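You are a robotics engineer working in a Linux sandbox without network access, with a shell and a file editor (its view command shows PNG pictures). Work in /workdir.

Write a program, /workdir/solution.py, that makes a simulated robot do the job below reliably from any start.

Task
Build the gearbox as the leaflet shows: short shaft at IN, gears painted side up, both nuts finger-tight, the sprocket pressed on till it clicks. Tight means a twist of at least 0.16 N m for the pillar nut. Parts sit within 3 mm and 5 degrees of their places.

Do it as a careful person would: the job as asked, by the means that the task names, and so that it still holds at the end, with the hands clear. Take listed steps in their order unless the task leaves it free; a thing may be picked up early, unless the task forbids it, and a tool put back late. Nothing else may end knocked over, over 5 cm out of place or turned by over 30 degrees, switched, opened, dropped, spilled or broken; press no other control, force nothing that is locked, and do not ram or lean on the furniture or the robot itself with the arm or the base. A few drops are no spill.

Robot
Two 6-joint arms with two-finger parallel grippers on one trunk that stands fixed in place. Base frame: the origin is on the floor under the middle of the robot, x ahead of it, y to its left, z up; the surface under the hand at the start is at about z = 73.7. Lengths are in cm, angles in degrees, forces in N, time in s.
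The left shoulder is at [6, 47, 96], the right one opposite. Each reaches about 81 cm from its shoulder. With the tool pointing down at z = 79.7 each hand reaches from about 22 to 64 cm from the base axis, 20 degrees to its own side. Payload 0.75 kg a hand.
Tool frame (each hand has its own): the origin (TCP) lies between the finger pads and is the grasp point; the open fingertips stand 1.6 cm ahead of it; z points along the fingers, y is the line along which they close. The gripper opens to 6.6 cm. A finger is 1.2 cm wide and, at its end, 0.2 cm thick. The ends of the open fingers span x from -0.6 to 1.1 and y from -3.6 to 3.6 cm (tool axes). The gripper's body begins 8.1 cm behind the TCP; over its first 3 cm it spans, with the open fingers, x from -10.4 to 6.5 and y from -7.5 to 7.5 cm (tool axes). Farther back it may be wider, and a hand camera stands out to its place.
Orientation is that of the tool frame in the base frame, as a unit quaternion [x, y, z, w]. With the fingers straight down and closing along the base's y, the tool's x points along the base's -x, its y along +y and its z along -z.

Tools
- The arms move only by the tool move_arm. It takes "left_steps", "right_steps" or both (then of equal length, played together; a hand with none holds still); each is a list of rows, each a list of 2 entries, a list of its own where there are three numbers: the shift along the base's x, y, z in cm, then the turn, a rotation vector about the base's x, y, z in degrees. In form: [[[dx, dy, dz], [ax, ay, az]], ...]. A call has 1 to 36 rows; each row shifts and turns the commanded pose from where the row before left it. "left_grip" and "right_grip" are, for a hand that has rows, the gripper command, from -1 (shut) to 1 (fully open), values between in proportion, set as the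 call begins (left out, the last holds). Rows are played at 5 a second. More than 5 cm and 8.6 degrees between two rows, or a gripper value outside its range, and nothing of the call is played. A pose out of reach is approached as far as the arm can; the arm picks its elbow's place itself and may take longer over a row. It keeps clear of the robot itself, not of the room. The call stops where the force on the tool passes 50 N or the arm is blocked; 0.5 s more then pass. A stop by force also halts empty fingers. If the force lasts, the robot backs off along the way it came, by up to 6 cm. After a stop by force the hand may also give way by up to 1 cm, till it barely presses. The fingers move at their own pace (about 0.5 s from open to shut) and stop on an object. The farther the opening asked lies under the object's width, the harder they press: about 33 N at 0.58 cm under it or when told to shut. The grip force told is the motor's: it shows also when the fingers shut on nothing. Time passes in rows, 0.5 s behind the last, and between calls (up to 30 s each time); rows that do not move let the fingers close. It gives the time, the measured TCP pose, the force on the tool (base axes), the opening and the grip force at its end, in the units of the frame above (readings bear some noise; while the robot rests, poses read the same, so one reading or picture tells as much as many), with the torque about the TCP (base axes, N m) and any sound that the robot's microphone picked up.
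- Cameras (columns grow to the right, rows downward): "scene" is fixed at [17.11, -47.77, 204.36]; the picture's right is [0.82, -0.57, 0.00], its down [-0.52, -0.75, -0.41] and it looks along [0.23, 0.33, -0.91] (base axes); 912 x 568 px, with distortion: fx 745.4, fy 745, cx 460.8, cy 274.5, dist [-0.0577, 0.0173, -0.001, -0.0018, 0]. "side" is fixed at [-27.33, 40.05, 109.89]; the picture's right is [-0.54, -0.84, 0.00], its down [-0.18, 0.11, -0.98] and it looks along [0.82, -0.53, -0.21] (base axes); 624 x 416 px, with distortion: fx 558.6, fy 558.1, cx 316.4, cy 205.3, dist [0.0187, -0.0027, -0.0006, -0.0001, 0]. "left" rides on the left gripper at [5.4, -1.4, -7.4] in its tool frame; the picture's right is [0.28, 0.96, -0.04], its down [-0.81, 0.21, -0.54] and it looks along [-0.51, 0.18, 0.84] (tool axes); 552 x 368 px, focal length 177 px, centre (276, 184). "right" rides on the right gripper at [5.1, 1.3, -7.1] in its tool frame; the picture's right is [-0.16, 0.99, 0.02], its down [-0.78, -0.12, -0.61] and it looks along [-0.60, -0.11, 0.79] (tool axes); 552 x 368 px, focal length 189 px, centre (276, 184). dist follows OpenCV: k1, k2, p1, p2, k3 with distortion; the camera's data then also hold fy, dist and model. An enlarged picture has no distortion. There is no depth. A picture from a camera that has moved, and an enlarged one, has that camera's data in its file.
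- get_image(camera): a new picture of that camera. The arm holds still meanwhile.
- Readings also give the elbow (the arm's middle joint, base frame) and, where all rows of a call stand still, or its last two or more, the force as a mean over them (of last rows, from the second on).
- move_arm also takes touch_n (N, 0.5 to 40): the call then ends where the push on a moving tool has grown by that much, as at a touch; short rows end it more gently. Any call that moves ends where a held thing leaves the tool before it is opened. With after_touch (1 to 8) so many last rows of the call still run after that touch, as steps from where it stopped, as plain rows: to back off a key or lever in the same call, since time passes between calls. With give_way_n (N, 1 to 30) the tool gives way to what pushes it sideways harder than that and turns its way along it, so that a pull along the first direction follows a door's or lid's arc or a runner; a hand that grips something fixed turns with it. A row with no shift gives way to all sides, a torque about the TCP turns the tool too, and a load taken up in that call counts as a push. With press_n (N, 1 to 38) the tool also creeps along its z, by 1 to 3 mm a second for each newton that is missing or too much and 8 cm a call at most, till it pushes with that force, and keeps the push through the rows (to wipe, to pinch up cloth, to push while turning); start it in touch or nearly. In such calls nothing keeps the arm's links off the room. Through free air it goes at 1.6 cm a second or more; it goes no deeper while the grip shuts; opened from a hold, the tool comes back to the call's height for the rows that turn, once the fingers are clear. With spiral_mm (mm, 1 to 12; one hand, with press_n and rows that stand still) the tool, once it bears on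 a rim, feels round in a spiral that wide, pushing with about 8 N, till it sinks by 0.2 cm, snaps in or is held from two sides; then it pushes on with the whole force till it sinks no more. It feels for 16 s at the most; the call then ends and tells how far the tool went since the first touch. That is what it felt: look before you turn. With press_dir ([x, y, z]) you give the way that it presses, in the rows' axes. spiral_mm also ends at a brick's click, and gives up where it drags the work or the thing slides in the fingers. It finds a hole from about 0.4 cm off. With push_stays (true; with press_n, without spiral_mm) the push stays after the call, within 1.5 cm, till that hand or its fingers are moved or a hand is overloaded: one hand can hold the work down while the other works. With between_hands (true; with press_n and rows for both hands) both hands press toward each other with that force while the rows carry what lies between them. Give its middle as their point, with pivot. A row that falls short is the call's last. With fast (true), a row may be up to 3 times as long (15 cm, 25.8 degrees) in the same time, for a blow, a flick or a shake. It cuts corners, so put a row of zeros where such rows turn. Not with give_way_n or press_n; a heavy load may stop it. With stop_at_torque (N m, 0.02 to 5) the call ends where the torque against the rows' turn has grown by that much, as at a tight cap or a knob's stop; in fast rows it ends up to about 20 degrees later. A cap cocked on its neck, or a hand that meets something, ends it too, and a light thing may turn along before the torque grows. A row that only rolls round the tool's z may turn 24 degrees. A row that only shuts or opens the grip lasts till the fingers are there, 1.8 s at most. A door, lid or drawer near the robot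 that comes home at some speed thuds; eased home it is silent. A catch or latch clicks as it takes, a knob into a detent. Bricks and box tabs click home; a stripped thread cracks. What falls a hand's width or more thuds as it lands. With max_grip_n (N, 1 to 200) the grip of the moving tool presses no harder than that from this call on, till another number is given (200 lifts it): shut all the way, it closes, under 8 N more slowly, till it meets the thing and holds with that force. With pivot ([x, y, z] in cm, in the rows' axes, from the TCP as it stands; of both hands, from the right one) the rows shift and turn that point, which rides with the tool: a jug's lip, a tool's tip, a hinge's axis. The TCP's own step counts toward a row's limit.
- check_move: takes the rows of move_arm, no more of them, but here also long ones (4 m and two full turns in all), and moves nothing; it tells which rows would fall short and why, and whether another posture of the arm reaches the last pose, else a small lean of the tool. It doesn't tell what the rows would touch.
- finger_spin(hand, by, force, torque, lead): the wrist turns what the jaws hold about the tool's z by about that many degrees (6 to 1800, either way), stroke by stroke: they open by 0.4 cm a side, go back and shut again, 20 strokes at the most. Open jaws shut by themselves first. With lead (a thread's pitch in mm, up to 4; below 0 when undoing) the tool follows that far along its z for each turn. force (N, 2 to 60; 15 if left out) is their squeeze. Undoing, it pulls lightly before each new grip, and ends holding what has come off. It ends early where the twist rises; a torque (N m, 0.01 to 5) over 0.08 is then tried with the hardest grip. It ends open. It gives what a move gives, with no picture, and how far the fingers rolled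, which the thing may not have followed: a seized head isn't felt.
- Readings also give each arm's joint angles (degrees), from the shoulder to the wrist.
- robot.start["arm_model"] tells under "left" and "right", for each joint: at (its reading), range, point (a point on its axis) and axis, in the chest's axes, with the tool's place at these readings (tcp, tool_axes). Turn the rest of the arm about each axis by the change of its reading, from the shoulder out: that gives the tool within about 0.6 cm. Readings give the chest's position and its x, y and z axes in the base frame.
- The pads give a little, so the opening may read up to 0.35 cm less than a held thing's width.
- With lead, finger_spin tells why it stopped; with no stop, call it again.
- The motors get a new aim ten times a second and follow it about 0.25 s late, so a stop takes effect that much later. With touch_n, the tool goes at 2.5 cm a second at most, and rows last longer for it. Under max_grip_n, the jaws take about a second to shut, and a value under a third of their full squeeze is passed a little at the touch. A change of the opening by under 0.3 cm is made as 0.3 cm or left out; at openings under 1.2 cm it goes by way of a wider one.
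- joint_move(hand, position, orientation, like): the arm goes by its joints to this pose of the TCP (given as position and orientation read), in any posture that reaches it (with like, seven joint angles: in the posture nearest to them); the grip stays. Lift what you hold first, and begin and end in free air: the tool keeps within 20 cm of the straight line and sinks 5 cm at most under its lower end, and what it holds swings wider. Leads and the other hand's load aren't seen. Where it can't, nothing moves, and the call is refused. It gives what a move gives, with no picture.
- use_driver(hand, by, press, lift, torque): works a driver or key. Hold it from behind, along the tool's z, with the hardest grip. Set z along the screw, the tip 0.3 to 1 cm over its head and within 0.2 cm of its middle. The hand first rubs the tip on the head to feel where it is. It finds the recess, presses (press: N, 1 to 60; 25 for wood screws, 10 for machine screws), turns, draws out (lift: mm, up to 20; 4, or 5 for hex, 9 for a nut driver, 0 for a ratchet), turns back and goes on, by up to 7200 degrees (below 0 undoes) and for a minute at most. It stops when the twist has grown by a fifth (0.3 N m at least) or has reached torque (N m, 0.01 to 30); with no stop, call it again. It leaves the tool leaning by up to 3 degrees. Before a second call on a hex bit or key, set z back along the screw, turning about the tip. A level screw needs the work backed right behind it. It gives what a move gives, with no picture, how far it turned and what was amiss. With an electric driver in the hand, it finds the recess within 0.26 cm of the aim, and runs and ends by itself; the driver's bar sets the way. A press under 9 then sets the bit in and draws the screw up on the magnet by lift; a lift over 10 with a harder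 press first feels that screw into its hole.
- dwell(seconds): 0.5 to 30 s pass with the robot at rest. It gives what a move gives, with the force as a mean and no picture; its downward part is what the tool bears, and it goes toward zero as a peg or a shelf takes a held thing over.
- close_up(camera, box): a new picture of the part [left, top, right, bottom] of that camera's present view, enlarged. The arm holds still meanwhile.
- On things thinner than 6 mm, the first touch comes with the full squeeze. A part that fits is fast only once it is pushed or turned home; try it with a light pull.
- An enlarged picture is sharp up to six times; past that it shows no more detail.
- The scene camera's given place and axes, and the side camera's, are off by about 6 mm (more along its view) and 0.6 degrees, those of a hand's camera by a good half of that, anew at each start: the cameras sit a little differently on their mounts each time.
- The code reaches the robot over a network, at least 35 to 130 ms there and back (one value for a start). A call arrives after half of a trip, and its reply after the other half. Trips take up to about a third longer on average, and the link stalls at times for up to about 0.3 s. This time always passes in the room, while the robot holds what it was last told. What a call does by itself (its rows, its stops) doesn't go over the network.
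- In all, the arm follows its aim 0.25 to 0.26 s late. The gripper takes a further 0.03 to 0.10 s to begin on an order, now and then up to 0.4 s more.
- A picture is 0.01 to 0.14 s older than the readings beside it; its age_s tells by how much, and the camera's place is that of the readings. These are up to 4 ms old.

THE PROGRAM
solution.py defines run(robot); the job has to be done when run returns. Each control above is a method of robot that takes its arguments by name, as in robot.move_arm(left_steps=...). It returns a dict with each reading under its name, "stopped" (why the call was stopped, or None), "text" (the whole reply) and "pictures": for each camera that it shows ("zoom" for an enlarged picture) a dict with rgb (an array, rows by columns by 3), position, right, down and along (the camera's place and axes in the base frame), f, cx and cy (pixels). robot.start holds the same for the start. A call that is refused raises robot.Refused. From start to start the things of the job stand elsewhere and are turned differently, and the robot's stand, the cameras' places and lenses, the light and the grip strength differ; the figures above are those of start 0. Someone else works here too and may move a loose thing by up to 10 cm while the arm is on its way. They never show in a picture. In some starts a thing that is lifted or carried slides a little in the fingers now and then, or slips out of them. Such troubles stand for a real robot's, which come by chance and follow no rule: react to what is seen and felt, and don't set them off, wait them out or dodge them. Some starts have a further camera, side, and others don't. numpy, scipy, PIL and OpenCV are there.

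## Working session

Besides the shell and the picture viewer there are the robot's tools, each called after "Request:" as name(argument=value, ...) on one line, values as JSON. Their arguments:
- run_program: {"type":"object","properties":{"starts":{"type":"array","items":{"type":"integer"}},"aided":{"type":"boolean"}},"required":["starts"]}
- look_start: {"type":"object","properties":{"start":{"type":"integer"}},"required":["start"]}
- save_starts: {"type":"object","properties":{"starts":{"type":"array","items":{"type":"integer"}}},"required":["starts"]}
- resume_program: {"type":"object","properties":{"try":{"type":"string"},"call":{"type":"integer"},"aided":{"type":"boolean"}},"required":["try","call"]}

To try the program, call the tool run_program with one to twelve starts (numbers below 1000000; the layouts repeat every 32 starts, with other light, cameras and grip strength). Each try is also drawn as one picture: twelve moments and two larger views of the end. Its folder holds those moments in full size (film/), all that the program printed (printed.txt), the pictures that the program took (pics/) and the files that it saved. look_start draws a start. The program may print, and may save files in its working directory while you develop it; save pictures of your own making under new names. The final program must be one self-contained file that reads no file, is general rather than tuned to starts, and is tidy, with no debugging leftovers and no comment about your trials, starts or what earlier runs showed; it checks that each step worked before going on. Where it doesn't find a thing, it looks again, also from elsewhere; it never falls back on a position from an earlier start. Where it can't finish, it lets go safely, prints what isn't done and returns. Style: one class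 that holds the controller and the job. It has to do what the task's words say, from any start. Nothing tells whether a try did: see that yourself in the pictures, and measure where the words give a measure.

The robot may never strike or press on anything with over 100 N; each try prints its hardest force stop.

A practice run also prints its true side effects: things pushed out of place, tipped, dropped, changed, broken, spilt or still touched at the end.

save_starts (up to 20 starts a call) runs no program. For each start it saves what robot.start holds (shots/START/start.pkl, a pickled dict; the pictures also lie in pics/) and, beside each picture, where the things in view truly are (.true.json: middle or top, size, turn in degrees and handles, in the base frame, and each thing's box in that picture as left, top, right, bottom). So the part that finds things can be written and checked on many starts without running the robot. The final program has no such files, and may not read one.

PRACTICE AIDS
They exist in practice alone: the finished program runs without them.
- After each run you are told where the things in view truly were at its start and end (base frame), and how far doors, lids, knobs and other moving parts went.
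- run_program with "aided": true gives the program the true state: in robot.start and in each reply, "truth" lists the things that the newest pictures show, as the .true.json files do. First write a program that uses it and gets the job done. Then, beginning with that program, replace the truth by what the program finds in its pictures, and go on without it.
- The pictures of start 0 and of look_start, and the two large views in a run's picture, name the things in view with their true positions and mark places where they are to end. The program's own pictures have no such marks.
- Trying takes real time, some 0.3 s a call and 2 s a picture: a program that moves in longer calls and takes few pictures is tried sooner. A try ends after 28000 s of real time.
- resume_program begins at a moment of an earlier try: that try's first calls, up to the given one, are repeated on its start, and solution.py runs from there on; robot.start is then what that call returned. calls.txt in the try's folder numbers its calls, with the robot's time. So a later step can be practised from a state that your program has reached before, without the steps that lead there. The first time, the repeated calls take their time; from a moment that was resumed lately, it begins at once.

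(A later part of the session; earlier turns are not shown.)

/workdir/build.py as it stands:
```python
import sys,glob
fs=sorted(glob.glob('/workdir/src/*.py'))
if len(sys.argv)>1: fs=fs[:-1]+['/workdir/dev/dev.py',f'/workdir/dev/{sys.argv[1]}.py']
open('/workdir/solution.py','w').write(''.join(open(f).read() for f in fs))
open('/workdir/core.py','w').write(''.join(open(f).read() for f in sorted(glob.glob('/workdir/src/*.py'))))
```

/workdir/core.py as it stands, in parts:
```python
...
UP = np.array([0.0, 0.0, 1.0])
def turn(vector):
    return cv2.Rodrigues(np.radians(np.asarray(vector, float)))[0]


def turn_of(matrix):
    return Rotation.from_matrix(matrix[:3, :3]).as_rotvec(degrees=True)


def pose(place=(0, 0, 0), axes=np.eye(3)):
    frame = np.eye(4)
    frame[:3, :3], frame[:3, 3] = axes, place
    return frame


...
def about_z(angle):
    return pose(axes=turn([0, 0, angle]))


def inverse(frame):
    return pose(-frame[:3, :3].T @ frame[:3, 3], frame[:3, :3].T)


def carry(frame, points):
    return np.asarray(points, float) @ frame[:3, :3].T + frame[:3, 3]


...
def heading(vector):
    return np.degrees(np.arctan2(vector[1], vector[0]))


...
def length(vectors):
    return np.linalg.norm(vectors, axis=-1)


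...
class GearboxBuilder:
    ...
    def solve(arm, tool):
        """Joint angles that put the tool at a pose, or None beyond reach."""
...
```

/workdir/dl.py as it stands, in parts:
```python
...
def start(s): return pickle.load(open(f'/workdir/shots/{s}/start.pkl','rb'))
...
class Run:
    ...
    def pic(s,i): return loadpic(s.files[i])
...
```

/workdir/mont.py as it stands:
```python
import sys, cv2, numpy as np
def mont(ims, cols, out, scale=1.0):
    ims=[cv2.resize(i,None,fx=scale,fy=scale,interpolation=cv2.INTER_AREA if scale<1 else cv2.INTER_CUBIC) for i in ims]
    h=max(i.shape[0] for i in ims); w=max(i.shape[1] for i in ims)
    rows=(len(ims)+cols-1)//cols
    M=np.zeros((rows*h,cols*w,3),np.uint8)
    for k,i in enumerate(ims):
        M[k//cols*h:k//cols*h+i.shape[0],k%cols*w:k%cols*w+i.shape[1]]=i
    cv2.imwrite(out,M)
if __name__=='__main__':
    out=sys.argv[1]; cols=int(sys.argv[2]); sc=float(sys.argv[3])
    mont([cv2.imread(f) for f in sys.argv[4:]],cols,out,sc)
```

View /workdir/tmp/a.png

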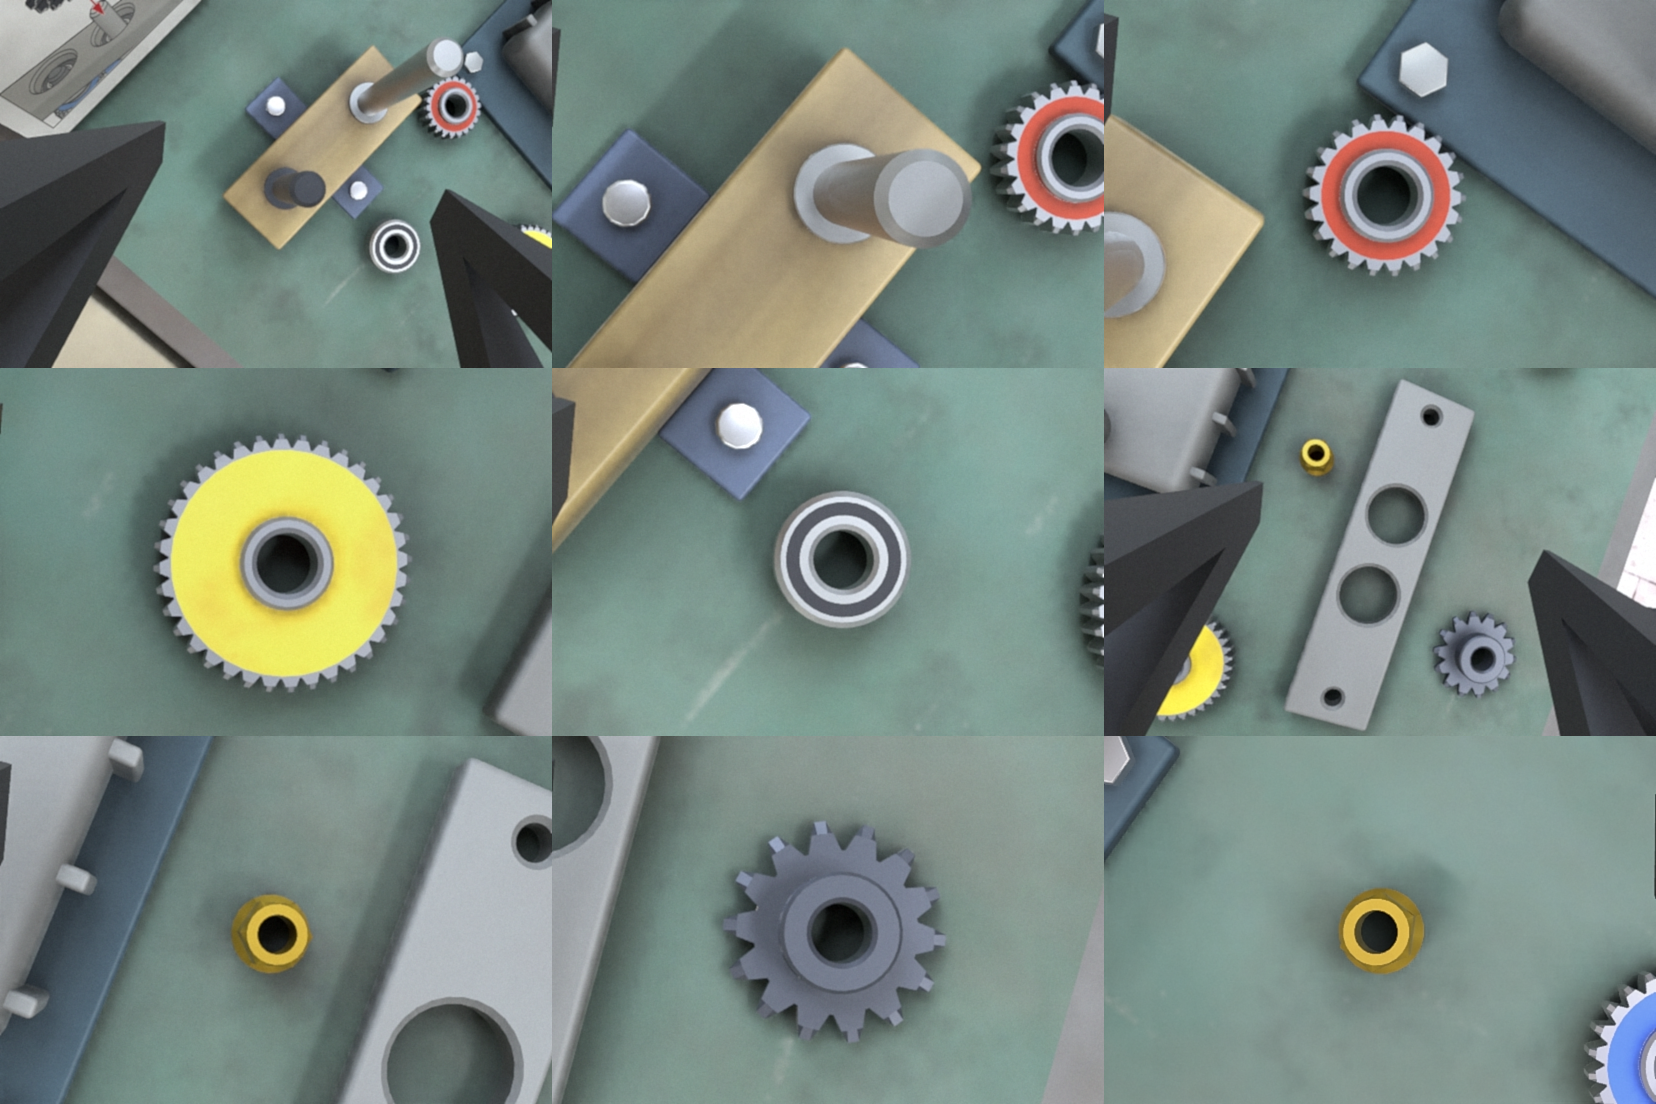

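```bash
cd /workdir
cat > t3.py <<'E'
from dl import *
from core import *
from scipy.optimize import least_squares
r=Run('007')
# rough camera poses from true part tops + manual housing points, then triangulate by bundle adjustment
T={t['name']+str(i):t for i,t in enumerate(r.start['truth'])}
def frame(p): return pose(p['position'],np.stack([p['right'],p['down'],p['along']],1))
known={'sr':[55.0,10.4,75.07],'lr':[38.1,-11.3,75.07],'ly':[45.5,12.2,75.07],'sy':[45.2,-13.9,75.07],'lb':[44.7,-24.5,75.07],'b':[51.4,17.2,74.95],'n1':[59.9,-16.9,75.07],'n2':[44.4,1.1,75.07],'sp':[33,6,75.17]}
obs={14:dict(sr=(178,269),lr=(380.5,175.5),ly=(245.5,315),sy=(350.5,130.5),lb=(389,67),b=(175,339),n1=(266,36),n2=(300,236),IN=(248,196),OUT=(263,161.5),b1=(250,86.5),b2=(316.5,122),b3=(257,268),b4=(180.5,244),sO=(305,86),sI=(224,276)),
20:dict(sr=(207,210),lr=(401,132),ly=(270.5,262),sy=(372,87),lb=(409,28),b=(203,279),IN=(277,138.5),OUT=(291.5,105.5),b1=(278,37),b2=(342,75),b3=(281.5,216),b4=(209.5,186),sO=(347,5),sI=(268.5,181)),
47:dict(sr=(278,36.5),ly=(185,45.5),sy=(239.5,276.5),lb=(255.5,353),n2=(201,153),sp=(101,135),IN=(274.5,146.5),OUT=(287.5,185),b4=(293,59.5),b3=(213.5,94),b2=(273.5,257.5),b1=(350.5,236),sI=(231,54),sO=(309,273))}
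free=dict(IN=[52,0,76.3],OUT=[52,-3,76.3],b1=[58,-10,74.5],b2=[49,-11,74.5],b3=[47,7,74.5],b4=[55,8,74.5],sO=[53,-8,83],sI=[51,5,83])
ks=list(free); P={i:r.pic(i) for i in obs}
def res(x):
    pts=dict(known); pts.update({k:x[18+3*j:21+3*j] for j,k in enumerate(ks)}); o=[]
    for n,(i,ob) in enumerate(obs.items()):
        p=P[i]; F=frame(p)@pose(x[6*n:6*n+3],turn(x[6*n+3:6*n+6]))
        for k,uv in ob.items():
            c=carry(inverse(F),pts[k]); o+=list(c[:2]/c[2]*p['f']+[p['cx'],p['cy']]-uv)
    return np.array(o)
s=least_squares(res,np.r_[np.zeros(18),np.ravel(list(free.values()))],loss='soft_l1')
print(s.fun.std(),s.x[:18].reshape(3,6)); X=dict(zip(ks,s.x[18:].reshape(-1,3))); c=(X['IN']+X['OUT'])/2; c[2]=73.74; print(c)
for k in ks: print(k,turn([0,0,-7])@(X[k]-c))
E
python3 t3.py
```

```text
0.5055818982907289 [[-0.75  0.68 -0.83  2.09  3.01 -0.46]
 [-0.87  0.74 -0.79  2.54  2.93 -1.28]
 [ 0.33 -0.05 -0.84  0.21 -0.96  1.62]]
[52.88 -2.04 73.74]
IN [-0.01  1.97  3.15]
OUT [ 0.01 -1.97  3.32]
b1 [ 4.53 -9.63  1.1 ]
b2 [-4.23 -9.33  1.93]
b3 [-4.59  9.6   1.06]
b4 [4.41 9.61 1.09]
sO [ 0.11 -6.95 10.19]
sI [ 0.06  7.   10.13]
```

```bash
cd /workdir; cat > src/25_edges.py <<'E'

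# An edge model has a row for each sample: its point, its tangent (the inside lies to the left, seen
# from above) and the colour mix in which the inside is the brighter side.
ANY, LIGHT, DARK = (0, 0, 0), (0.33, 0.34, 0.33), (-0.33, -0.34, -0.33)
RED, YELLOW, BLUE = (0.7, -0.4, -0.3), (0.45, 0.25, -0.7), (-0.45, -0.25, 0.7)


def edge_rows(points, tangents, tone):
    return np.hstack([points, np.broadcast_to(tangents, points.shape), np.broadcast_to(tone, points.shape)])


def circle(radius, z, tone=ANY, centre=(0, 0), count=36):
    angle = np.arange(count) * 2 * np.pi / count
    out = np.stack([np.cos(angle), np.sin(angle), 0 * angle], 1)
    return edge_rows(radius * out + [*centre, z], np.cross(UP, out), tone)


def line(start, end, tone=ANY, count=10):
    start, end = np.array(start, float), np.array(end, float)
    shares = (np.arange(count)[:, None] + 0.5) / count
    return edge_rows(start + shares * (end - start), (end - start) / length(end - start), tone)


def oblong(half_x, half_y, z, tone=ANY, centre=(0, 0), trim=0.0, counts=(10, 20)):
    rows = []
    for sign in (1, -1):
        for ends, count in zip(([[half_x - trim, half_y], [trim - half_x, half_y]],
                                [[half_x, trim - half_y], [half_x, half_y - trim]]), counts):
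            rows.append(line(*[(*(sign * np.array(end) + centre), z) for end in ends], tone, count))
    return np.vstack(rows)


def flanks(radius, low, high, eye, tone=ANY, centre=(0, 0), count=8):
    """The two outlines of an upright cylinder."""
    toward = eye[:2] - centre
    spread = np.degrees(np.arccos(min(1.0, radius / max(length(toward), 1e-6))))
    rows = []
    for sign, ends in ((1, (low, high)), (-1, (high, low))):
        foot = turn([0, 0, heading(toward) + sign * spread])[:2, 0] * radius + centre
        rows.append(line((*foot, ends[0]), (*foot, ends[1]), tone, count if spread > 25 else 0))
    return np.vstack(rows)


def solid(x, y, radius, low, high, half=(0, 0), yaw=0):
    """An upright prism: a rectangle of the given half sides, grown all round by the radius."""
    return np.array([x, y, radius, low, high, *half, yaw], float)


def outside(solids, points):
    """How far the points lie beside and above each solid, with the solids along the last axis."""
    x, y, radius, _, high, half_x, half_y, yaw = np.transpose(solids)
    dx, dy = points[..., 0] - x, points[..., 1] - y
    cos, sin = np.cos(np.radians(yaw)), np.sin(np.radians(yaw))
    u, v = np.abs(cos * dx + sin * dy) - half_x, np.abs(cos * dy - sin * dx) - half_y
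    beside = np.hypot(np.maximum(u, 0), np.maximum(v, 0)) + np.minimum(np.maximum(u, v), 0) - radius
    return beside, points[..., 2] - high


def in_sight(rows, eye, solids):
    """The rows of an edge model that no solid hides."""
    if not len(solids):
        return rows
    solids = np.array(solids)
    start, ray = rows[:, None, :3], (eye - rows[:, :3])[:, None]
    low, high = (np.clip((solids[:, k] - start[..., 2]) / ray[..., 2], 0, 1) for k in (3, 4))
    shares = low + np.linspace(0, 1, 9)[:, None, None] * (high - low)
    beside = outside(solids, start + shares[..., None] * ray)[0]
    return rows[~((beside < -0.02) & (high - low > 0.004)).any((0, 2))]


def view_of(picture):
    axes = np.stack([picture["right"], picture["down"], picture["along"]], 1)
    image = cv2.GaussianBlur(picture["rgb"].astype(np.float32), (0, 0), 0.8)
    return Record(image=image, frame=pose(picture["position"], Rotation.from_matrix(axes).as_matrix()),
                  focal=np.array([picture["f"], picture.get("fy", picture["f"])]),
                  centre=np.array([picture["cx"], picture["cy"]]) - 0.5,
                  usable=np.ones(image.shape[:2], np.uint8))


def project(view, points):
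    """Pixels of points that are given in the camera's frame."""
    return points[..., :2] / np.maximum(points[..., 2:], 0.3) * view.focal + view.centre


def sample(image, pixels):
    flat = pixels.reshape(-1, pixels.shape[-2], 2).astype(np.float32)
    values = cv2.remap(image, flat, None, cv2.INTER_LINEAR, borderMode=cv2.BORDER_REPLICATE)
    return values.reshape(pixels.shape[:-1] + image.shape[2:])


def visible(view, pixels, margin=3):
    height, width = view.usable.shape
    inside = (pixels > margin).all(-1) & (pixels < [width - 1 - margin, height - 1 - margin]).all(-1)
    index = np.clip(np.round(pixels), 0, [width - 1, height - 1]).astype(int)
    return inside & (view.usable[index[..., 1], index[..., 0]] > 0)


def draw_model(view, rows, frame):
    """Pixels, outward normals and rows of the model's samples that lie in the usable picture."""
    points = carry(frame, rows[:, :3])
    pixels = project(view, points)
    along = project(view, points + 0.01 * rows[:, 3:6] @ frame[:3, :3].T) - pixels
    along /= length(along)[:, None] + 1e-9
    keep = visible(view, pixels) & (points[:, 2] > 1)
    return pixels[keep], along[keep, ::-1] * [-1, 1], rows[keep]


def contrast(change, tones):
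    """Strength of colour changes in the wanted mix; any change counts where no mix is given."""
    return np.where(tones.any(-1), (change * tones).sum(-1), 0.58 * length(change))


def find_edges(view, pixels, normals, tones, reach):
    """Offset along each normal to the likeliest edge, and its strength."""
    steps = np.arange(-int(reach) - 2, int(reach) + 3)
    across = np.array([-2.0, 0.0, 2.0])[:, None, None, None] * (normals[:, ::-1] * [1, -1])[:, None]
    colours = sample(view.image, pixels[:, None] + steps[:, None] * normals[:, None] + across).mean(0)
    response = contrast(colours[:, :-2] - colours[:, 2:], tones[:, None])
    left, middle, right = response[:, :-2], response[:, 1:-1], response[:, 2:]
    peaks = np.where((middle >= left) & (middle > right), np.maximum(middle, 0), 0)
    best = np.argmax(np.sqrt(peaks) * np.exp(-(steps[2:-2] / reach) ** 2), 1)
    left, middle, right, peak = (a[np.arange(len(best)), best] for a in (left, middle, right, peaks))
    return steps[2:-2][best] + np.clip(0.5 * (right - left) / (2 * middle - left - right + 1e-6), -0.5, 0.5), peak


def fit_edges(views, model, frame, freedom, reaches=(8, 5, 3, 2), prior=None):
    """Refines a thing's pose in the camera's frame.  `model` gives its edges as seen from a point, and
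    `freedom` says how far it may shift and turn from the prior, along and about its own axes."""
    prior = frame if prior is None else prior
    pull = np.diag(1 / np.square(freedom))
    support, normal_matrix = 0.0, pull
    for reach in reaches:
        rows = model(inverse(frame)[:3, 3])
        slopes, offsets, strengths = [np.zeros((0, 6))], [[]], [[]]
        for view in views:
            pixels, normals, seen = draw_model(view, rows, frame)
            if not len(seen):
                continue
            offset, strength = find_edges(view, pixels, normals, seen[:, 6:9], reach)
            points = carry(frame, seen[:, :3])
            side = normals * view.focal / points[:, 2:]
            way = np.column_stack([side, -(side * points[:, :2]).sum(1) / points[:, 2]]) @ frame[:3, :3]
            slopes.append(np.hstack([way, np.radians(np.cross(seen[:, :3], way))]))
            offsets.append(offset)
            strengths.append(strength)
        slopes, offsets, strengths = np.vstack(slopes), np.hstack(offsets), np.hstack(strengths)
        if len(offsets) < 12:
            return Record(frame=frame, support=0.0, count=0, spread=np.array(freedom, float))
        drift = inverse(prior) @ frame
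        drift = np.r_[drift[:3, 3], turn_of(drift)]
        step = np.zeros(6)
        for width in (reach, 0.6 * reach, 0.4 * reach, 0.3 * reach):
            weights = 0.5 * strengths ** 2 / (strengths ** 2 + 60) / (1 + ((offsets - slopes @ step) / width) ** 2) ** 2
            normal_matrix = slopes.T * weights @ slopes + pull
            step = np.linalg.solve(normal_matrix, slopes.T @ (weights * offsets) - pull @ drift)
        frame = frame @ pose(step[:3], turn(step[3:]))
        support = np.mean((np.abs(offsets - slopes @ step) < 1.0) & (strengths > 4))
    return Record(frame=frame, support=support, count=len(offsets),
                  spread=np.sqrt(np.diag(np.linalg.inv(normal_matrix))))

E
python3 build.py collect
cat >> dl.py <<'E'
def overlay(view,rows,frame,k=1,img=None,col=(0,0,255)):
    import core
    if img is None: img=cv2.resize(np.clip(view.image[:,:,::-1],0,255).astype(np.uint8),None,fx=k,fy=k,interpolation=cv2.INTER_CUBIC)
    px,n,_=core.draw_model(view,rows,frame)
    for p in px: cv2.circle(img,tuple(int(v) for v in np.round(((p+.5)*k-.5)*16)),14,col,-1,cv2.LINE_AA,4)
    return img
E
cat > cal.py <<'E'
# bundle adjustment of model dimensions
from dl import *
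from core import *
def adjust(shots,model,D,fixed=(),iters=(6,4,3,2,2),free=[30]*6):
    # shots: list of [views, frame]; model(D,eye)->(rows,solids)
    keys=[k for k in D if k not in fixed]
    for reach in iters:
        n=len(keys); H=np.zeros((n+6*len(shots),)*2); g=np.zeros(len(H)); allr=[]
        for si,(views,F) in enumerate(shots):
            eye=inverse(F)[:3,3]; rows,sol=model(D,eye); rows=np.c_[rows,np.arange(len(rows))]
            dP=[]
            for k in keys:
                r2=model({**D,k:D[k]+1e-5},eye)[0]; dP.append((r2[:,:3]-rows[:,:3])/1e-5 if len(r2)==len(rows) else 0*rows[:,:3])
            dP=np.array(dP); vis=in_sight(rows,eye,sol)
            for v in views:
                px,nm,seen=draw_model(v,vis,F)
                if not len(seen): continue
                off,st=find_edges(v,px,nm,seen[:,6:9],reach); P=carry(F,seen[:,:3]); side=nm*v.focal/P[:,2:]
                way=np.column_stack([side,-(side*P[:,:2]).sum(1)/P[:,2]])@F[:3,:3]
                J=np.zeros((len(seen),len(H))); J[:,:n]=np.einsum('knj,nj->nk',dP[:,seen[:,-1].astype(int)],way)
                J[:,n+6*si:n+6*si+6]=np.hstack([way,np.radians(np.cross(seen[:,:3],way))])
                w=st**2/(st**2+60)/(1+(off/(.4*reach))**2)**2
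                H+=J.T*w@J; g+=J.T@(w*off); allr+=list(off[st>5])
        H+=np.diag(np.r_[np.full(n,30.),np.tile(1/np.square(free),len(shots))])
        x=np.linalg.solve(H,g)
        for k,d in zip(keys,x): D[k]+=d
        for si,s in enumerate(shots): d=x[n+6*si:n+6*si+6]; s[1]=s[1]@pose(d[:3],turn(d[3:]))
    sd=np.sqrt(np.diag(np.linalg.inv(H)))*.5
    print('median res',np.median(np.abs(allr)).round(2),' '.join('%s=%.3f(%.0f)'%(k,D[k],e*1000) for k,e in zip(keys,sd)))
E
cat > t4.py <<'E'
from cal import *
r=Run('007')
D=dict(bx=5.4,by=10.5,bz=.55,hx=4.5,hy=9.7,hz=.9,hr=.44,ax=3.9,ay=8.6,ae=2.6,az=3.0,rp=2.25,rx=4.4,rz=2.3,rw=.16,sy=1.87,rr=1.42,rc=.68,py=7.0,pr=1.05,pz=8.,sr=.39,sz=10.1,st=.3)
def model(D,eye):
    d=Record(**D); R=[oblong(d.bx,d.by,d.bz,ANY,trim=.3),oblong(d.ax,d.ay,d.ae,LIGHT,trim=.8)]
    S=[solid(0,0,.5,0,d.ae,(d.ax-.5,d.ay-.5))]
    for a in(1,-1):
        for b in(1,-1): R+=[circle(d.hr,d.hz,LIGHT,(a*d.hx,b*d.hy),12)]
        R+=[circle(d.rr,d.az,YELLOW,(0,a*d.sy)),circle(d.rc,d.az,BLUE,(0,a*d.sy),16),circle(d.pr,d.pz,ANY,(0,a*d.py),24),flanks(d.pr,d.az,d.pz,eye,ANY,(0,a*d.py)),flanks(d.sr,d.pz,d.pz+1.8,eye,DARK,(0,a*d.py)),circle(d.st,d.sz,ANY,(0,a*d.py),12)]
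        S+=[solid(0,a*d.py,d.pr,d.az,d.pz),solid(0,a*d.py,d.sr,d.pz,d.sz-.1)]
        for k in range(-3,4):
            y=k*d.rp
            R+=[line((a*d.rx,y-a*.1,d.rz),(a*d.rx,y+a*.1,d.rz),LIGHT,1),line((a*4.1,y-a*d.rw,d.rz),(a*4.3,y-a*d.rw,d.rz),LIGHT,1),line((a*4.3,y+a*d.rw,d.rz),(a*4.1,y+a*d.rw,d.rz),LIGHT,1)]
    return np.vstack(R),S
def M(eye): R,S=model(D,eye); return in_sight(R,eye,S)
Hw=pose([52.88,-2.04,73.74])@about_z(7)
E={'left':pose([-0.8,0.7,-0.8],turn([2.3,3,-.8])),'right':pose([.33,-.05,-.84],turn([.2,-1,1.6]))}
shots=[]; idx=(14,17,20,23,26,29,32,35,38,41,47,50,53,56,59,71)
for i in idx:
    vs=[view_of(r.pic(j)) for j in(i,i+1,i+2)]; F=inverse(vs[0].frame@E[r.pe[i]['tag'][1]])@Hw
    for v in vs: v.usable=cv2.erode((cv2.morphologyEx((np.ptp(v.image,axis=2)<14)*(v.image.max(2)<70).astype(np.uint8),cv2.MORPH_OPEN,np.ones((21,21)))==0).astype(np.uint8),np.ones((9,9)))
    f=fit_edges(vs[:1],M,F,[2,2,2,5,5,5],(10,8,5,3)); shots.append([vs,f.frame])
adjust(shots,model,D,('py',),(6,5,4,4,3,3,2,2,2))
mont([overlay(s[0][j],M(inverse(s[1])[:3,3]),s[1],1.5) for s,j in((shots[0],1),(shots[8],0),(shots[2],2),(shots[13],0))],2,'tmp/a.png')
for i,s in zip(idx,shots):
    F=s[1].copy(); F[:3,3]*=.989; C=Hw@inverse(F); h=r.pe[i]['tag'][1]; st=r.pe[i]['state']; Tr=pose(st[h+'_position'],Rotation.from_quat(st[h+'_orientation']).as_matrix())
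    Tt=C@inverse(s[0][0].frame)@Tr
    print(i,h,np.delete(st[h+'_joint angles'],2).round(),Tt[:3,3]-Tr[:3,3],turn_of(Tt@inverse(Tr)))
E
python3 t4.py
```

```text
median res 0.26 bx=5.436(3) by=10.628(5) bz=0.548(35) hx=4.502(3) hy=9.705(4) hz=0.878(35) hr=0.485(1) ax=3.952(2) ay=8.319(4) ae=2.575(35) az=3.023(35) rp=2.365(1) rx=4.434(2) rz=2.596(35) rw=0.177(1) sy=1.989(1) rr=1.403(1) rc=0.678(1) pr=1.030(1) pz=7.822(35) sr=0.353(1) sz=10.008(35) st=0.373(2)
14 left [ 42.  58.  39.  18.  58. 143.] [0.17 0.41 0.44] [-3.24  1.55  0.69]
17 left [ 40.  52.  46.  19.  58. 141.] [0.19 0.39 0.46] [-3.24  1.3   0.72]
20 left [ 37.  44.  65.  24.  47. 131.] [0.33 0.38 0.44] [-3.12  0.99  1.45]
23 left [ 23.  35.  84.  24.  38. 134.] [0.41 0.43 0.34] [-3.04  0.29  1.83]
26 left [ 27.  41.  72.  22.  43. 137.] [0.34 0.4  0.37] [-3.16  0.5   1.49]
29 left [ 32.  41.  72.  22.  42. 137.] [0.36 0.42 0.42] [-3.03  0.76  1.57]
32 left [ 35.  26.  99.  29.  32. 127.] [0.48 0.49 0.32] [-2.65  0.6   2.36]
35 left [ 28.  29.  94.  27.  34. 130.] [0.46 0.49 0.3 ] [-2.81  0.4   2.17]
38 left [ 46.  30.  92.  27.  34. 130.] [0.54 0.45 0.36] [-2.53  1.23  2.13]
41 left [ 45.  39.  76.  23.  41. 136.] [0.44 0.43 0.39] [-2.88  1.5   1.74]
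47 right [ 37.  56.  44.  26.  63. 121.] [0.17 0.06 0.44] [ 0.65  0.18 -2.11]
50 right [ 35.  50.  48.  26.  65. 120.] [0.15 0.12 0.37] [ 0.63  0.14 -2.07]
53 right [ 30.  47.  61.  29.  58. 111.] [0.13 0.08 0.37] [ 0.5   0.1  -2.14]
56 right [ 41.  19. 111.  34.  28. 120.] [0.2  0.09 0.49] [ 0.58  0.09 -2.1 ]
59 right [ 34.  24. 102.  30.  31. 126.] [0.09 0.07 0.44] [ 0.55  0.03 -2.23]
71 right [ 24.  42.  70.  21.  44. 138.] [-0.06  0.03  0.48] [ 0.68 -0.3  -1.93]
```

View /workdir/tmp/a.png

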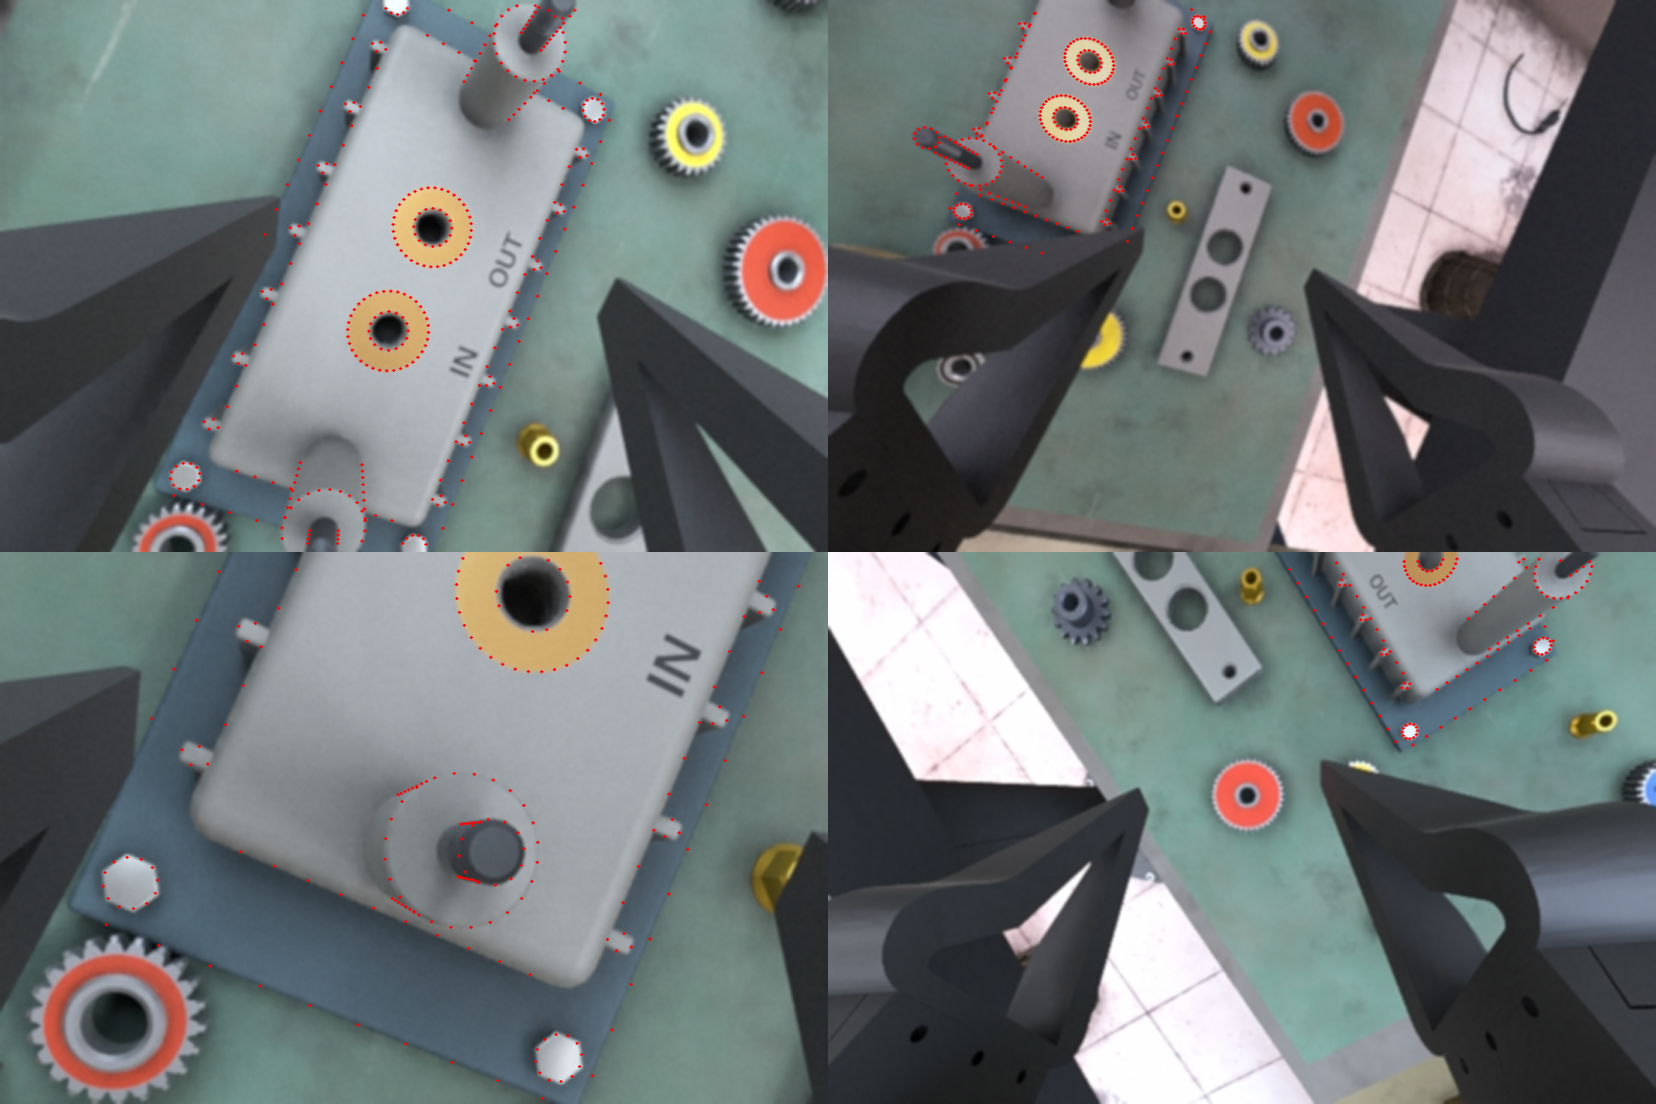

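Request:
run_program(starts=[1,5,8,10,14,18], aided=true)

```text
start 1: the program ran to its end; ended at 170 s after 116 calls; force stops 2, the hardest at 56 N; side effects: none; picture: runs/008_start1/film.png
truly, at the start (base frame, cm): short shaft middle [58.9, -5.4, 78.9], turned -103.0 degrees; long shaft middle [60.2, 0.0, 79.7], turned -103.0 degrees; small red gear middle [29.6, -34.4, 75.0], turned -79.0 degrees; large red gear middle [58.5, -15.9, 75.0], turned -126.0 degrees; large yellow gear middle [29.2, -23.4, 75.0], turned 9.0 degrees; small yellow gear middle [44.5, -34.3, 75.0], turned -21.0 degrees; small blue gear middle [51.4, -4.1, 75.0], turned -89.0 degrees; large blue gear middle [39.1, -19.8, 75.0], turned 12.0 degrees; ball bearing middle [45.3, 1.7, 74.9], turned -35.0 degrees; ball bearing middle [49.6, -41.6, 74.9], turned 169.0 degrees; bearing plate middle [34.1, -9.5, 74.9], turned -101.0 degrees; pillar nut middle [49.7, 5.6, 75.0], turned -33.0 degrees; pillar nut middle [33.3, 8.0, 75.0], turned -66.0 degrees; chain sprocket middle [56.5, -28.6, 75.0], turned -111.0 degrees; tappet bucket middle [34.5, -50.1, 75.5], turned -161.0 degrees; oil pipe middle [25.0, -54.3, 77.8], turned -103.0 degrees
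truly, at the end (base frame, cm): short shaft middle [58.9, -5.4, 78.9], turned -103.0 degrees; long shaft middle [60.2, 0.0, 79.7], turned -103.0 degrees; small red gear middle [29.6, -34.4, 75.0], turned -79.0 degrees; large red gear middle [58.5, -15.9, 75.0], turned -126.0 degrees; large yellow gear middle [29.2, -23.4, 75.0], turned 9.0 degrees; small yellow gear middle [44.5, -34.3, 75.0], turned -21.0 degrees; small blue gear middle [51.4, -4.1, 75.0], turned -89.0 degrees; large blue gear middle [39.1, -19.8, 75.0], turned 12.0 degrees; ball bearing middle [45.3, 1.7, 74.9], turned -35.0 degrees; ball bearing middle [49.6, -41.6, 74.9], turned 169.0 degrees; bearing plate middle [34.1, -9.5, 74.9], turned -101.0 degrees; pillar nut middle [49.7, 5.6, 75.0], turned -33.0 degrees; pillar nut middle [33.3, 8.0, 75.0], turned -66.0 degrees; chain sprocket middle [56.5, -28.6, 75.0], turned -111.0 degrees; oil pipe middle [25.0, -54.3, 77.8], turned -103.0 degrees; tappet bucket middle [34.5, -50.1, 75.5], turned -161.0 degrees

start 5: the program ran to its end; ended at 144 s after 125 calls; force stops 1, the hardest at 50 N; side effects: none; picture: runs/008_start5/film.png
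truly, at the start (base frame, cm): short shaft middle [50.8, 14.5, 78.5], turned -90.0 degrees; long shaft middle [50.8, 20.1, 79.3], turned -90.0 degrees; small red gear middle [43.9, -16.8, 74.6], turned -157.0 degrees; large red gear middle [32.3, -20.0, 74.6], turned 18.0 degrees; large yellow gear middle [38.9, 13.3, 74.6], turned 30.0 degrees; small yellow gear middle [45.9, 12.8, 74.6], turned -86.0 degrees; small blue gear middle [42.8, 21.5, 74.6], turned -72.0 degrees; large blue gear middle [24.8, -21.2, 74.6], turned -69.0 degrees; ball bearing middle [39.4, -26.7, 74.6], turned -25.0 degrees; ball bearing middle [52.3, -8.7, 74.6], turned 3.0 degrees; bearing plate middle [28.7, 1.7, 74.5], turned 81.0 degrees; pillar nut middle [38.9, 19.6, 74.6], turned 46.0 degrees; pillar nut middle [31.3, 15.4, 74.6], turned 60.0 degrees; chain sprocket middle [33.3, -11.6, 74.7], turned 173.0 degrees; tappet bucket middle [36.5, -35.0, 75.2], turned -49.0 degrees; gearbox leaflet middle [67.9, 2.9, 86.2], turned -92.0 degrees
truly, at the end (base frame, cm): short shaft middle [50.8, 14.5, 78.5], turned -90.0 degrees; long shaft middle [50.8, 20.1, 79.3], turned -94.0 degrees; small red gear middle [43.9, -16.8, 74.6], turned -157.0 degrees; large red gear middle [32.3, -20.0, 74.6], turned 18.0 degrees; large yellow gear middle [38.9, 13.3, 74.6], turned 30.0 degrees; small yellow gear middle [45.9, 12.8, 74.6], turned -86.0 degrees; small blue gear middle [42.8, 21.5, 74.6], turned -72.0 degrees; large blue gear middle [24.8, -21.2, 74.6], turned -69.0 degrees; ball bearing middle [39.4, -26.7, 74.6], turned -25.0 degrees; ball bearing middle [52.3, -8.7, 74.6], turned 3.0 degrees; bearing plate middle [28.7, 1.7, 74.5], turned 81.0 degrees; pillar nut middle [38.9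, 19.6, 74.6], turned 46.0 degrees; pillar nut middle [31.3, 15.4, 74.6], turned 60.0 degrees; chain sprocket middle [33.3, -11.6, 74.7], turned 173.0 degrees; oil pipe middle [28.9, -40.8, 77.2], turned -90.0 degrees; tappet bucket middle [36.5, -35.0, 75.2], turned -49.0 degrees

start 8: the program ran to its end; ended at 148 s after 128 calls; force stops 0; side effects: none; picture: runs/008_start8/film.png
truly, at the start (base frame, cm): short shaft middle [61.9, 11.2, 78.3], turned -101.0 degrees; long shaft middle [60.9, 5.9, 79.1], turned -101.0 degrees; small red gear middle [48.1, 15.0, 74.6], turned 153.0 degrees; large red gear middle [41.4, -15.6, 74.6], turned -138.0 degrees; large yellow gear middle [34.3, -33.0, 74.6], turned -97.0 degrees; small yellow gear middle [43.3, -24.9, 74.6], turned -107.0 degrees; small blue gear middle [45.5, 10.1, 74.6], turned 174.0 degrees; large blue gear middle [47.1, -36.0, 74.6], turned -60.0 degrees; ball bearing middle [50.6, -46.4, 74.5], turned 145.0 degrees; ball bearing middle [55.2, 13.7, 74.5], turned -110.0 degrees; bearing plate middle [36.5, 7.4, 74.5], turned -114.0 degrees; pillar nut middle [51.6, 4.3, 74.6], turned -60.0 degrees; pillar nut middle [40.1, 21.4, 74.6], turned -88.0 degrees; chain sprocket middle [38.4, -22.0, 74.6], turned -80.0 degrees; gearbox leaflet middle [66.8, -22.7, 87.3], turned -104.0 degrees; oil pipe middle [28.8, -44.3, 77.4], turned -101.0 degrees
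truly, at the end (base frame, cm): short shaft middle [61.9, 11.2, 78.3], turned -101.0 degrees; long shaft middle [60.9, 5.9, 79.1], turned -101.0 degrees; small red gear middle [48.1, 15.0, 74.6], turned 153.0 degrees; large red gear middle [41.4, -15.6, 74.6], turned -138.0 degrees; large yellow gear middle [34.3, -33.0, 74.6], turned -97.0 degrees; small yellow gear middle [43.3, -24.9, 74.6], turned -107.0 degrees; small blue gear middle [45.5, 10.1, 74.6], turned 174.0 degrees; large blue gear middle [47.1, -36.0, 74.6], turned -60.0 degrees; ball bearing middle [50.6, -46.4, 74.5], turned 145.0 degrees; ball bearing middle [55.2, 13.7, 74.5], turned -110.0 degrees; bearing plate middle [36.5, 7.4, 74.5], turned -114.0 degrees; pillar nut middle [51.6, 4.3, 74.6], turned -60.0 degrees; pillar nut middle [40.1, 21.4, 74.6], turned -88.0 degrees; chain sprocket middle [38.4, -22.0, 74.6], turned -80.0 degrees; oil pipe middle [28.8, -44.3, 77.4], turned -101.0 degrees

start 10: the program ran to its end; ended at 145 s after 123 calls; force stops 0; side effects: none; picture: runs/008_start10/film.png
truly, at the start (base frame, cm): short shaft middle [54.6, 22.9, 78.9], turned -89.0 degrees; long shaft middle [54.7, 17.3, 79.7], turned -89.0 degrees; small red gear middle [37.8, 4.1, 75.0], turned 8.0 degrees; large red gear middle [47.0, -23.3, 75.0], turned -142.0 degrees; large yellow gear middle [47.4, -13.2, 75.0], turned -22.0 degrees; small yellow gear middle [56.4, 11.3, 75.0], turned -5.0 degrees; small blue gear middle [43.3, 24.4, 75.0], turned 42.0 degrees; large blue gear middle [39.4, -10.0, 75.0], turned -132.0 degrees; ball bearing middle [56.9, -9.6, 75.0], turned -3.0 degrees; ball bearing middle [42.6, 17.9, 75.0], turned 72.0 degrees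; bearing plate middle [31.1, 5.3, 74.9], turned -105.0 degrees; pillar nut middle [37.0, 24.6, 75.0], turned 59.0 degrees; pillar nut middle [58.3, -20.1, 75.0], turned -178.0 degrees; chain sprocket middle [29.6, -32.1, 75.1], turned -38.0 degrees; oil pipe middle [34.0, -38.5, 77.4], turned -89.0 degrees; tappet bucket middle [40.7, -35.7, 75.6], turned -37.0 degrees
truly, at the end (base frame, cm): short shaft middle [54.6, 22.9, 78.9], turned -89.0 degrees; long shaft middle [54.7, 17.3, 79.7], turned -89.0 degrees; small red gear middle [37.8, 4.1, 75.0], turned 8.0 degrees; large red gear middle [47.0, -23.3, 75.0], turned -142.0 degrees; large yellow gear middle [47.4, -13.2, 75.0], turned -22.0 degrees; small yellow gear middle [56.4, 11.3, 75.0], turned -5.0 degrees; small blue gear middle [43.3, 24.4, 75.0], turned 42.0 degrees; large blue gear middle [39.4, -10.0, 75.0], turned -132.0 degrees; ball bearing middle [56.9, -9.6, 75.0], turned -3.0 degrees; ball bearing middle [42.6, 17.9, 75.0], turned 72.0 degrees; bearing plate middle [31.1, 5.3, 74.9], turned -105.0 degrees; pillar nut middle [37.0, 24.6, 75.0], turned 59.0 degrees; pillar nut middle [58.3, -20.1, 75.0], turned -178.0 degrees; chain sprocket middle [29.6, -32.1, 75.1], turned -38.0 degrees; oil pipe middle [34.0, -38.5, 77.4], turned -89.0 degrees

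start 14: the program ran to its end; ended at 157 s after 127 calls; force stops 1, the hardest at 50 N; side effects: none; picture: runs/008_start14/film.png
truly, at the start (base frame, cm): short shaft middle [63.6, 21.9, 78.7], turned -102.0 degrees; long shaft middle [62.4, 16.6, 79.5], turned -102.0 degrees; small red gear middle [52.6, 16.8, 74.9], turned -54.0 degrees; large red gear middle [44.7, -13.8, 74.9], turned 50.0 degrees; large yellow gear middle [49.7, -23.6, 74.9], turned -132.0 degrees; small yellow gear middle [59.2, -7.6, 74.9], turned -23.0 degrees; small blue gear middle [49.8, 25.0, 74.9], turned -107.0 degrees; large blue gear middle [30.6, -10.8, 74.9], turned 123.0 degrees; ball bearing middle [55.8, -30.1, 74.9], turned -77.0 degrees; ball bearing middle [42.3, -1.7, 74.9], turned -22.0 degrees; bearing plate middle [34.6, 6.3, 74.8], turned -108.0 degrees; pillar nut middle [36.3, 27.0, 74.9], turned 52.0 degrees; pillar nut middle [59.3, 4.7, 74.9], turned 33.0 degrees; chain sprocket middle [44.8, 10.1, 75.0], turned -118.0 degrees; oil pipe middle [29.2, -32.9, 77.7], turned -102.0 degrees; tappet bucket middle [38.3, -30.1, 75.6], turned -76.0 degrees
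truly, at the end (base frame, cm): short shaft middle [63.6, 21.9, 78.7], turned -102.0 degrees; long shaft middle [62.4, 16.6, 79.5], turned -114.0 degrees; small red gear middle [52.6, 16.8, 74.9], turned -54.0 degrees; large red gear middle [44.7, -13.8, 74.9], turned 50.0 degrees; large yellow gear middle [49.7, -23.6, 74.9], turned -132.0 degrees; small yellow gear middle [59.2, -7.6, 74.9], turned -23.0 degrees; small blue gear middle [49.8, 25.0, 74.9], turned -107.0 degrees; large blue gear middle [30.6, -10.8, 74.9], turned 123.0 degrees; ball bearing middle [55.8, -30.1, 74.9], turned -77.0 degrees; ball bearing middle [42.3, -1.7, 74.9], turned -22.0 degrees; bearing plate middle [34.6, 6.3, 74.8], turned -108.0 degrees; pillar nut middle [36.3, 27.0, 74.9], turned 52.0 degrees; pillar nut middle [59.3, 4.7, 74.9], turned 33.0 degrees; chain sprocket middle [44.8, 10.1, 75.0], turned -118.0 degrees; oil pipe middle [29.2, -32.9, 77.7], turned -102.0 degrees; tappet bucket middle [34.2, -37.2, 75.6], turned -72.0 degrees

start 18: the program ran to its end; ended at 149 s after 126 calls; force stops 0; side effects: none; picture: runs/008_start18/film.png
truly, at the start (base frame, cm): short shaft middle [63.2, 19.5, 78.0], turned -101.0 degrees; long shaft middle [62.2, 14.4, 78.7], turned -101.0 degrees; small red gear middle [36.9, 21.9, 74.3], turned -55.0 degrees; large red gear middle [49.9, 22.2, 74.3], turned 98.0 degrees; large yellow gear middle [39.3, -25.7, 74.3], turned 49.0 degrees; small yellow gear middle [43.1, -14.7, 74.3], turned 161.0 degrees; small blue gear middle [36.2, -9.4, 74.3], turned -85.0 degrees; large blue gear middle [59.2, -11.7, 74.3], turned 102.0 degrees; ball bearing middle [33.5, -18.1, 74.3], turned 144.0 degrees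; ball bearing middle [34.2, 9.4, 74.3], turned -89.0 degrees; bearing plate middle [42.6, 8.1, 74.2], turned -95.0 degrees; pillar nut middle [32.9, 0.9, 74.3], turned 27.0 degrees; pillar nut middle [43.3, 21.8, 74.3], turned 3.0 degrees; chain sprocket middle [46.0, -24.9, 74.4], turned -154.0 degrees; oil pipe middle [29.9, -35.7, 76.8], turned -101.0 degrees; tappet bucket middle [42.2, -32.6, 75.0], turned -101.0 degrees
truly, at the end (base frame, cm): short shaft middle [63.2, 19.5, 78.0], turned -101.0 degrees; long shaft middle [62.2, 14.4, 78.7], turned -101.0 degrees; small red gear middle [36.9, 21.9, 74.3], turned -55.0 degrees; large red gear middle [49.9, 22.2, 74.3], turned 98.0 degrees; large yellow gear middle [39.3, -25.7, 74.3], turned 49.0 degrees; small yellow gear middle [43.1, -14.7, 74.3], turned 161.0 degrees; small blue gear middle [36.2, -9.4, 74.3], turned -85.0 degrees; large blue gear middle [59.2, -11.7, 74.3], turned 102.0 degrees; ball bearing middle [33.5, -18.1, 74.3], turned 144.0 degrees; ball bearing middle [34.2, 9.4, 74.3], turned -89.0 degrees; bearing plate middle [42.6, 8.1, 74.2], turned -95.0 degrees; pillar nut middle [32.9, 0.9, 74.3], turned 27.0 degrees; pillar nut middle [43.3, 21.8, 74.3], turned 3.0 degrees; chain sprocket middle [46.0, -24.9, 74.4], turned -154.0 degrees; oil pipe middle [29.9, -35.7, 76.8], turned -101.0 degrees; tappet bucket middle [33.8, -39.7, 75.0], turned -115.0 degrees
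```

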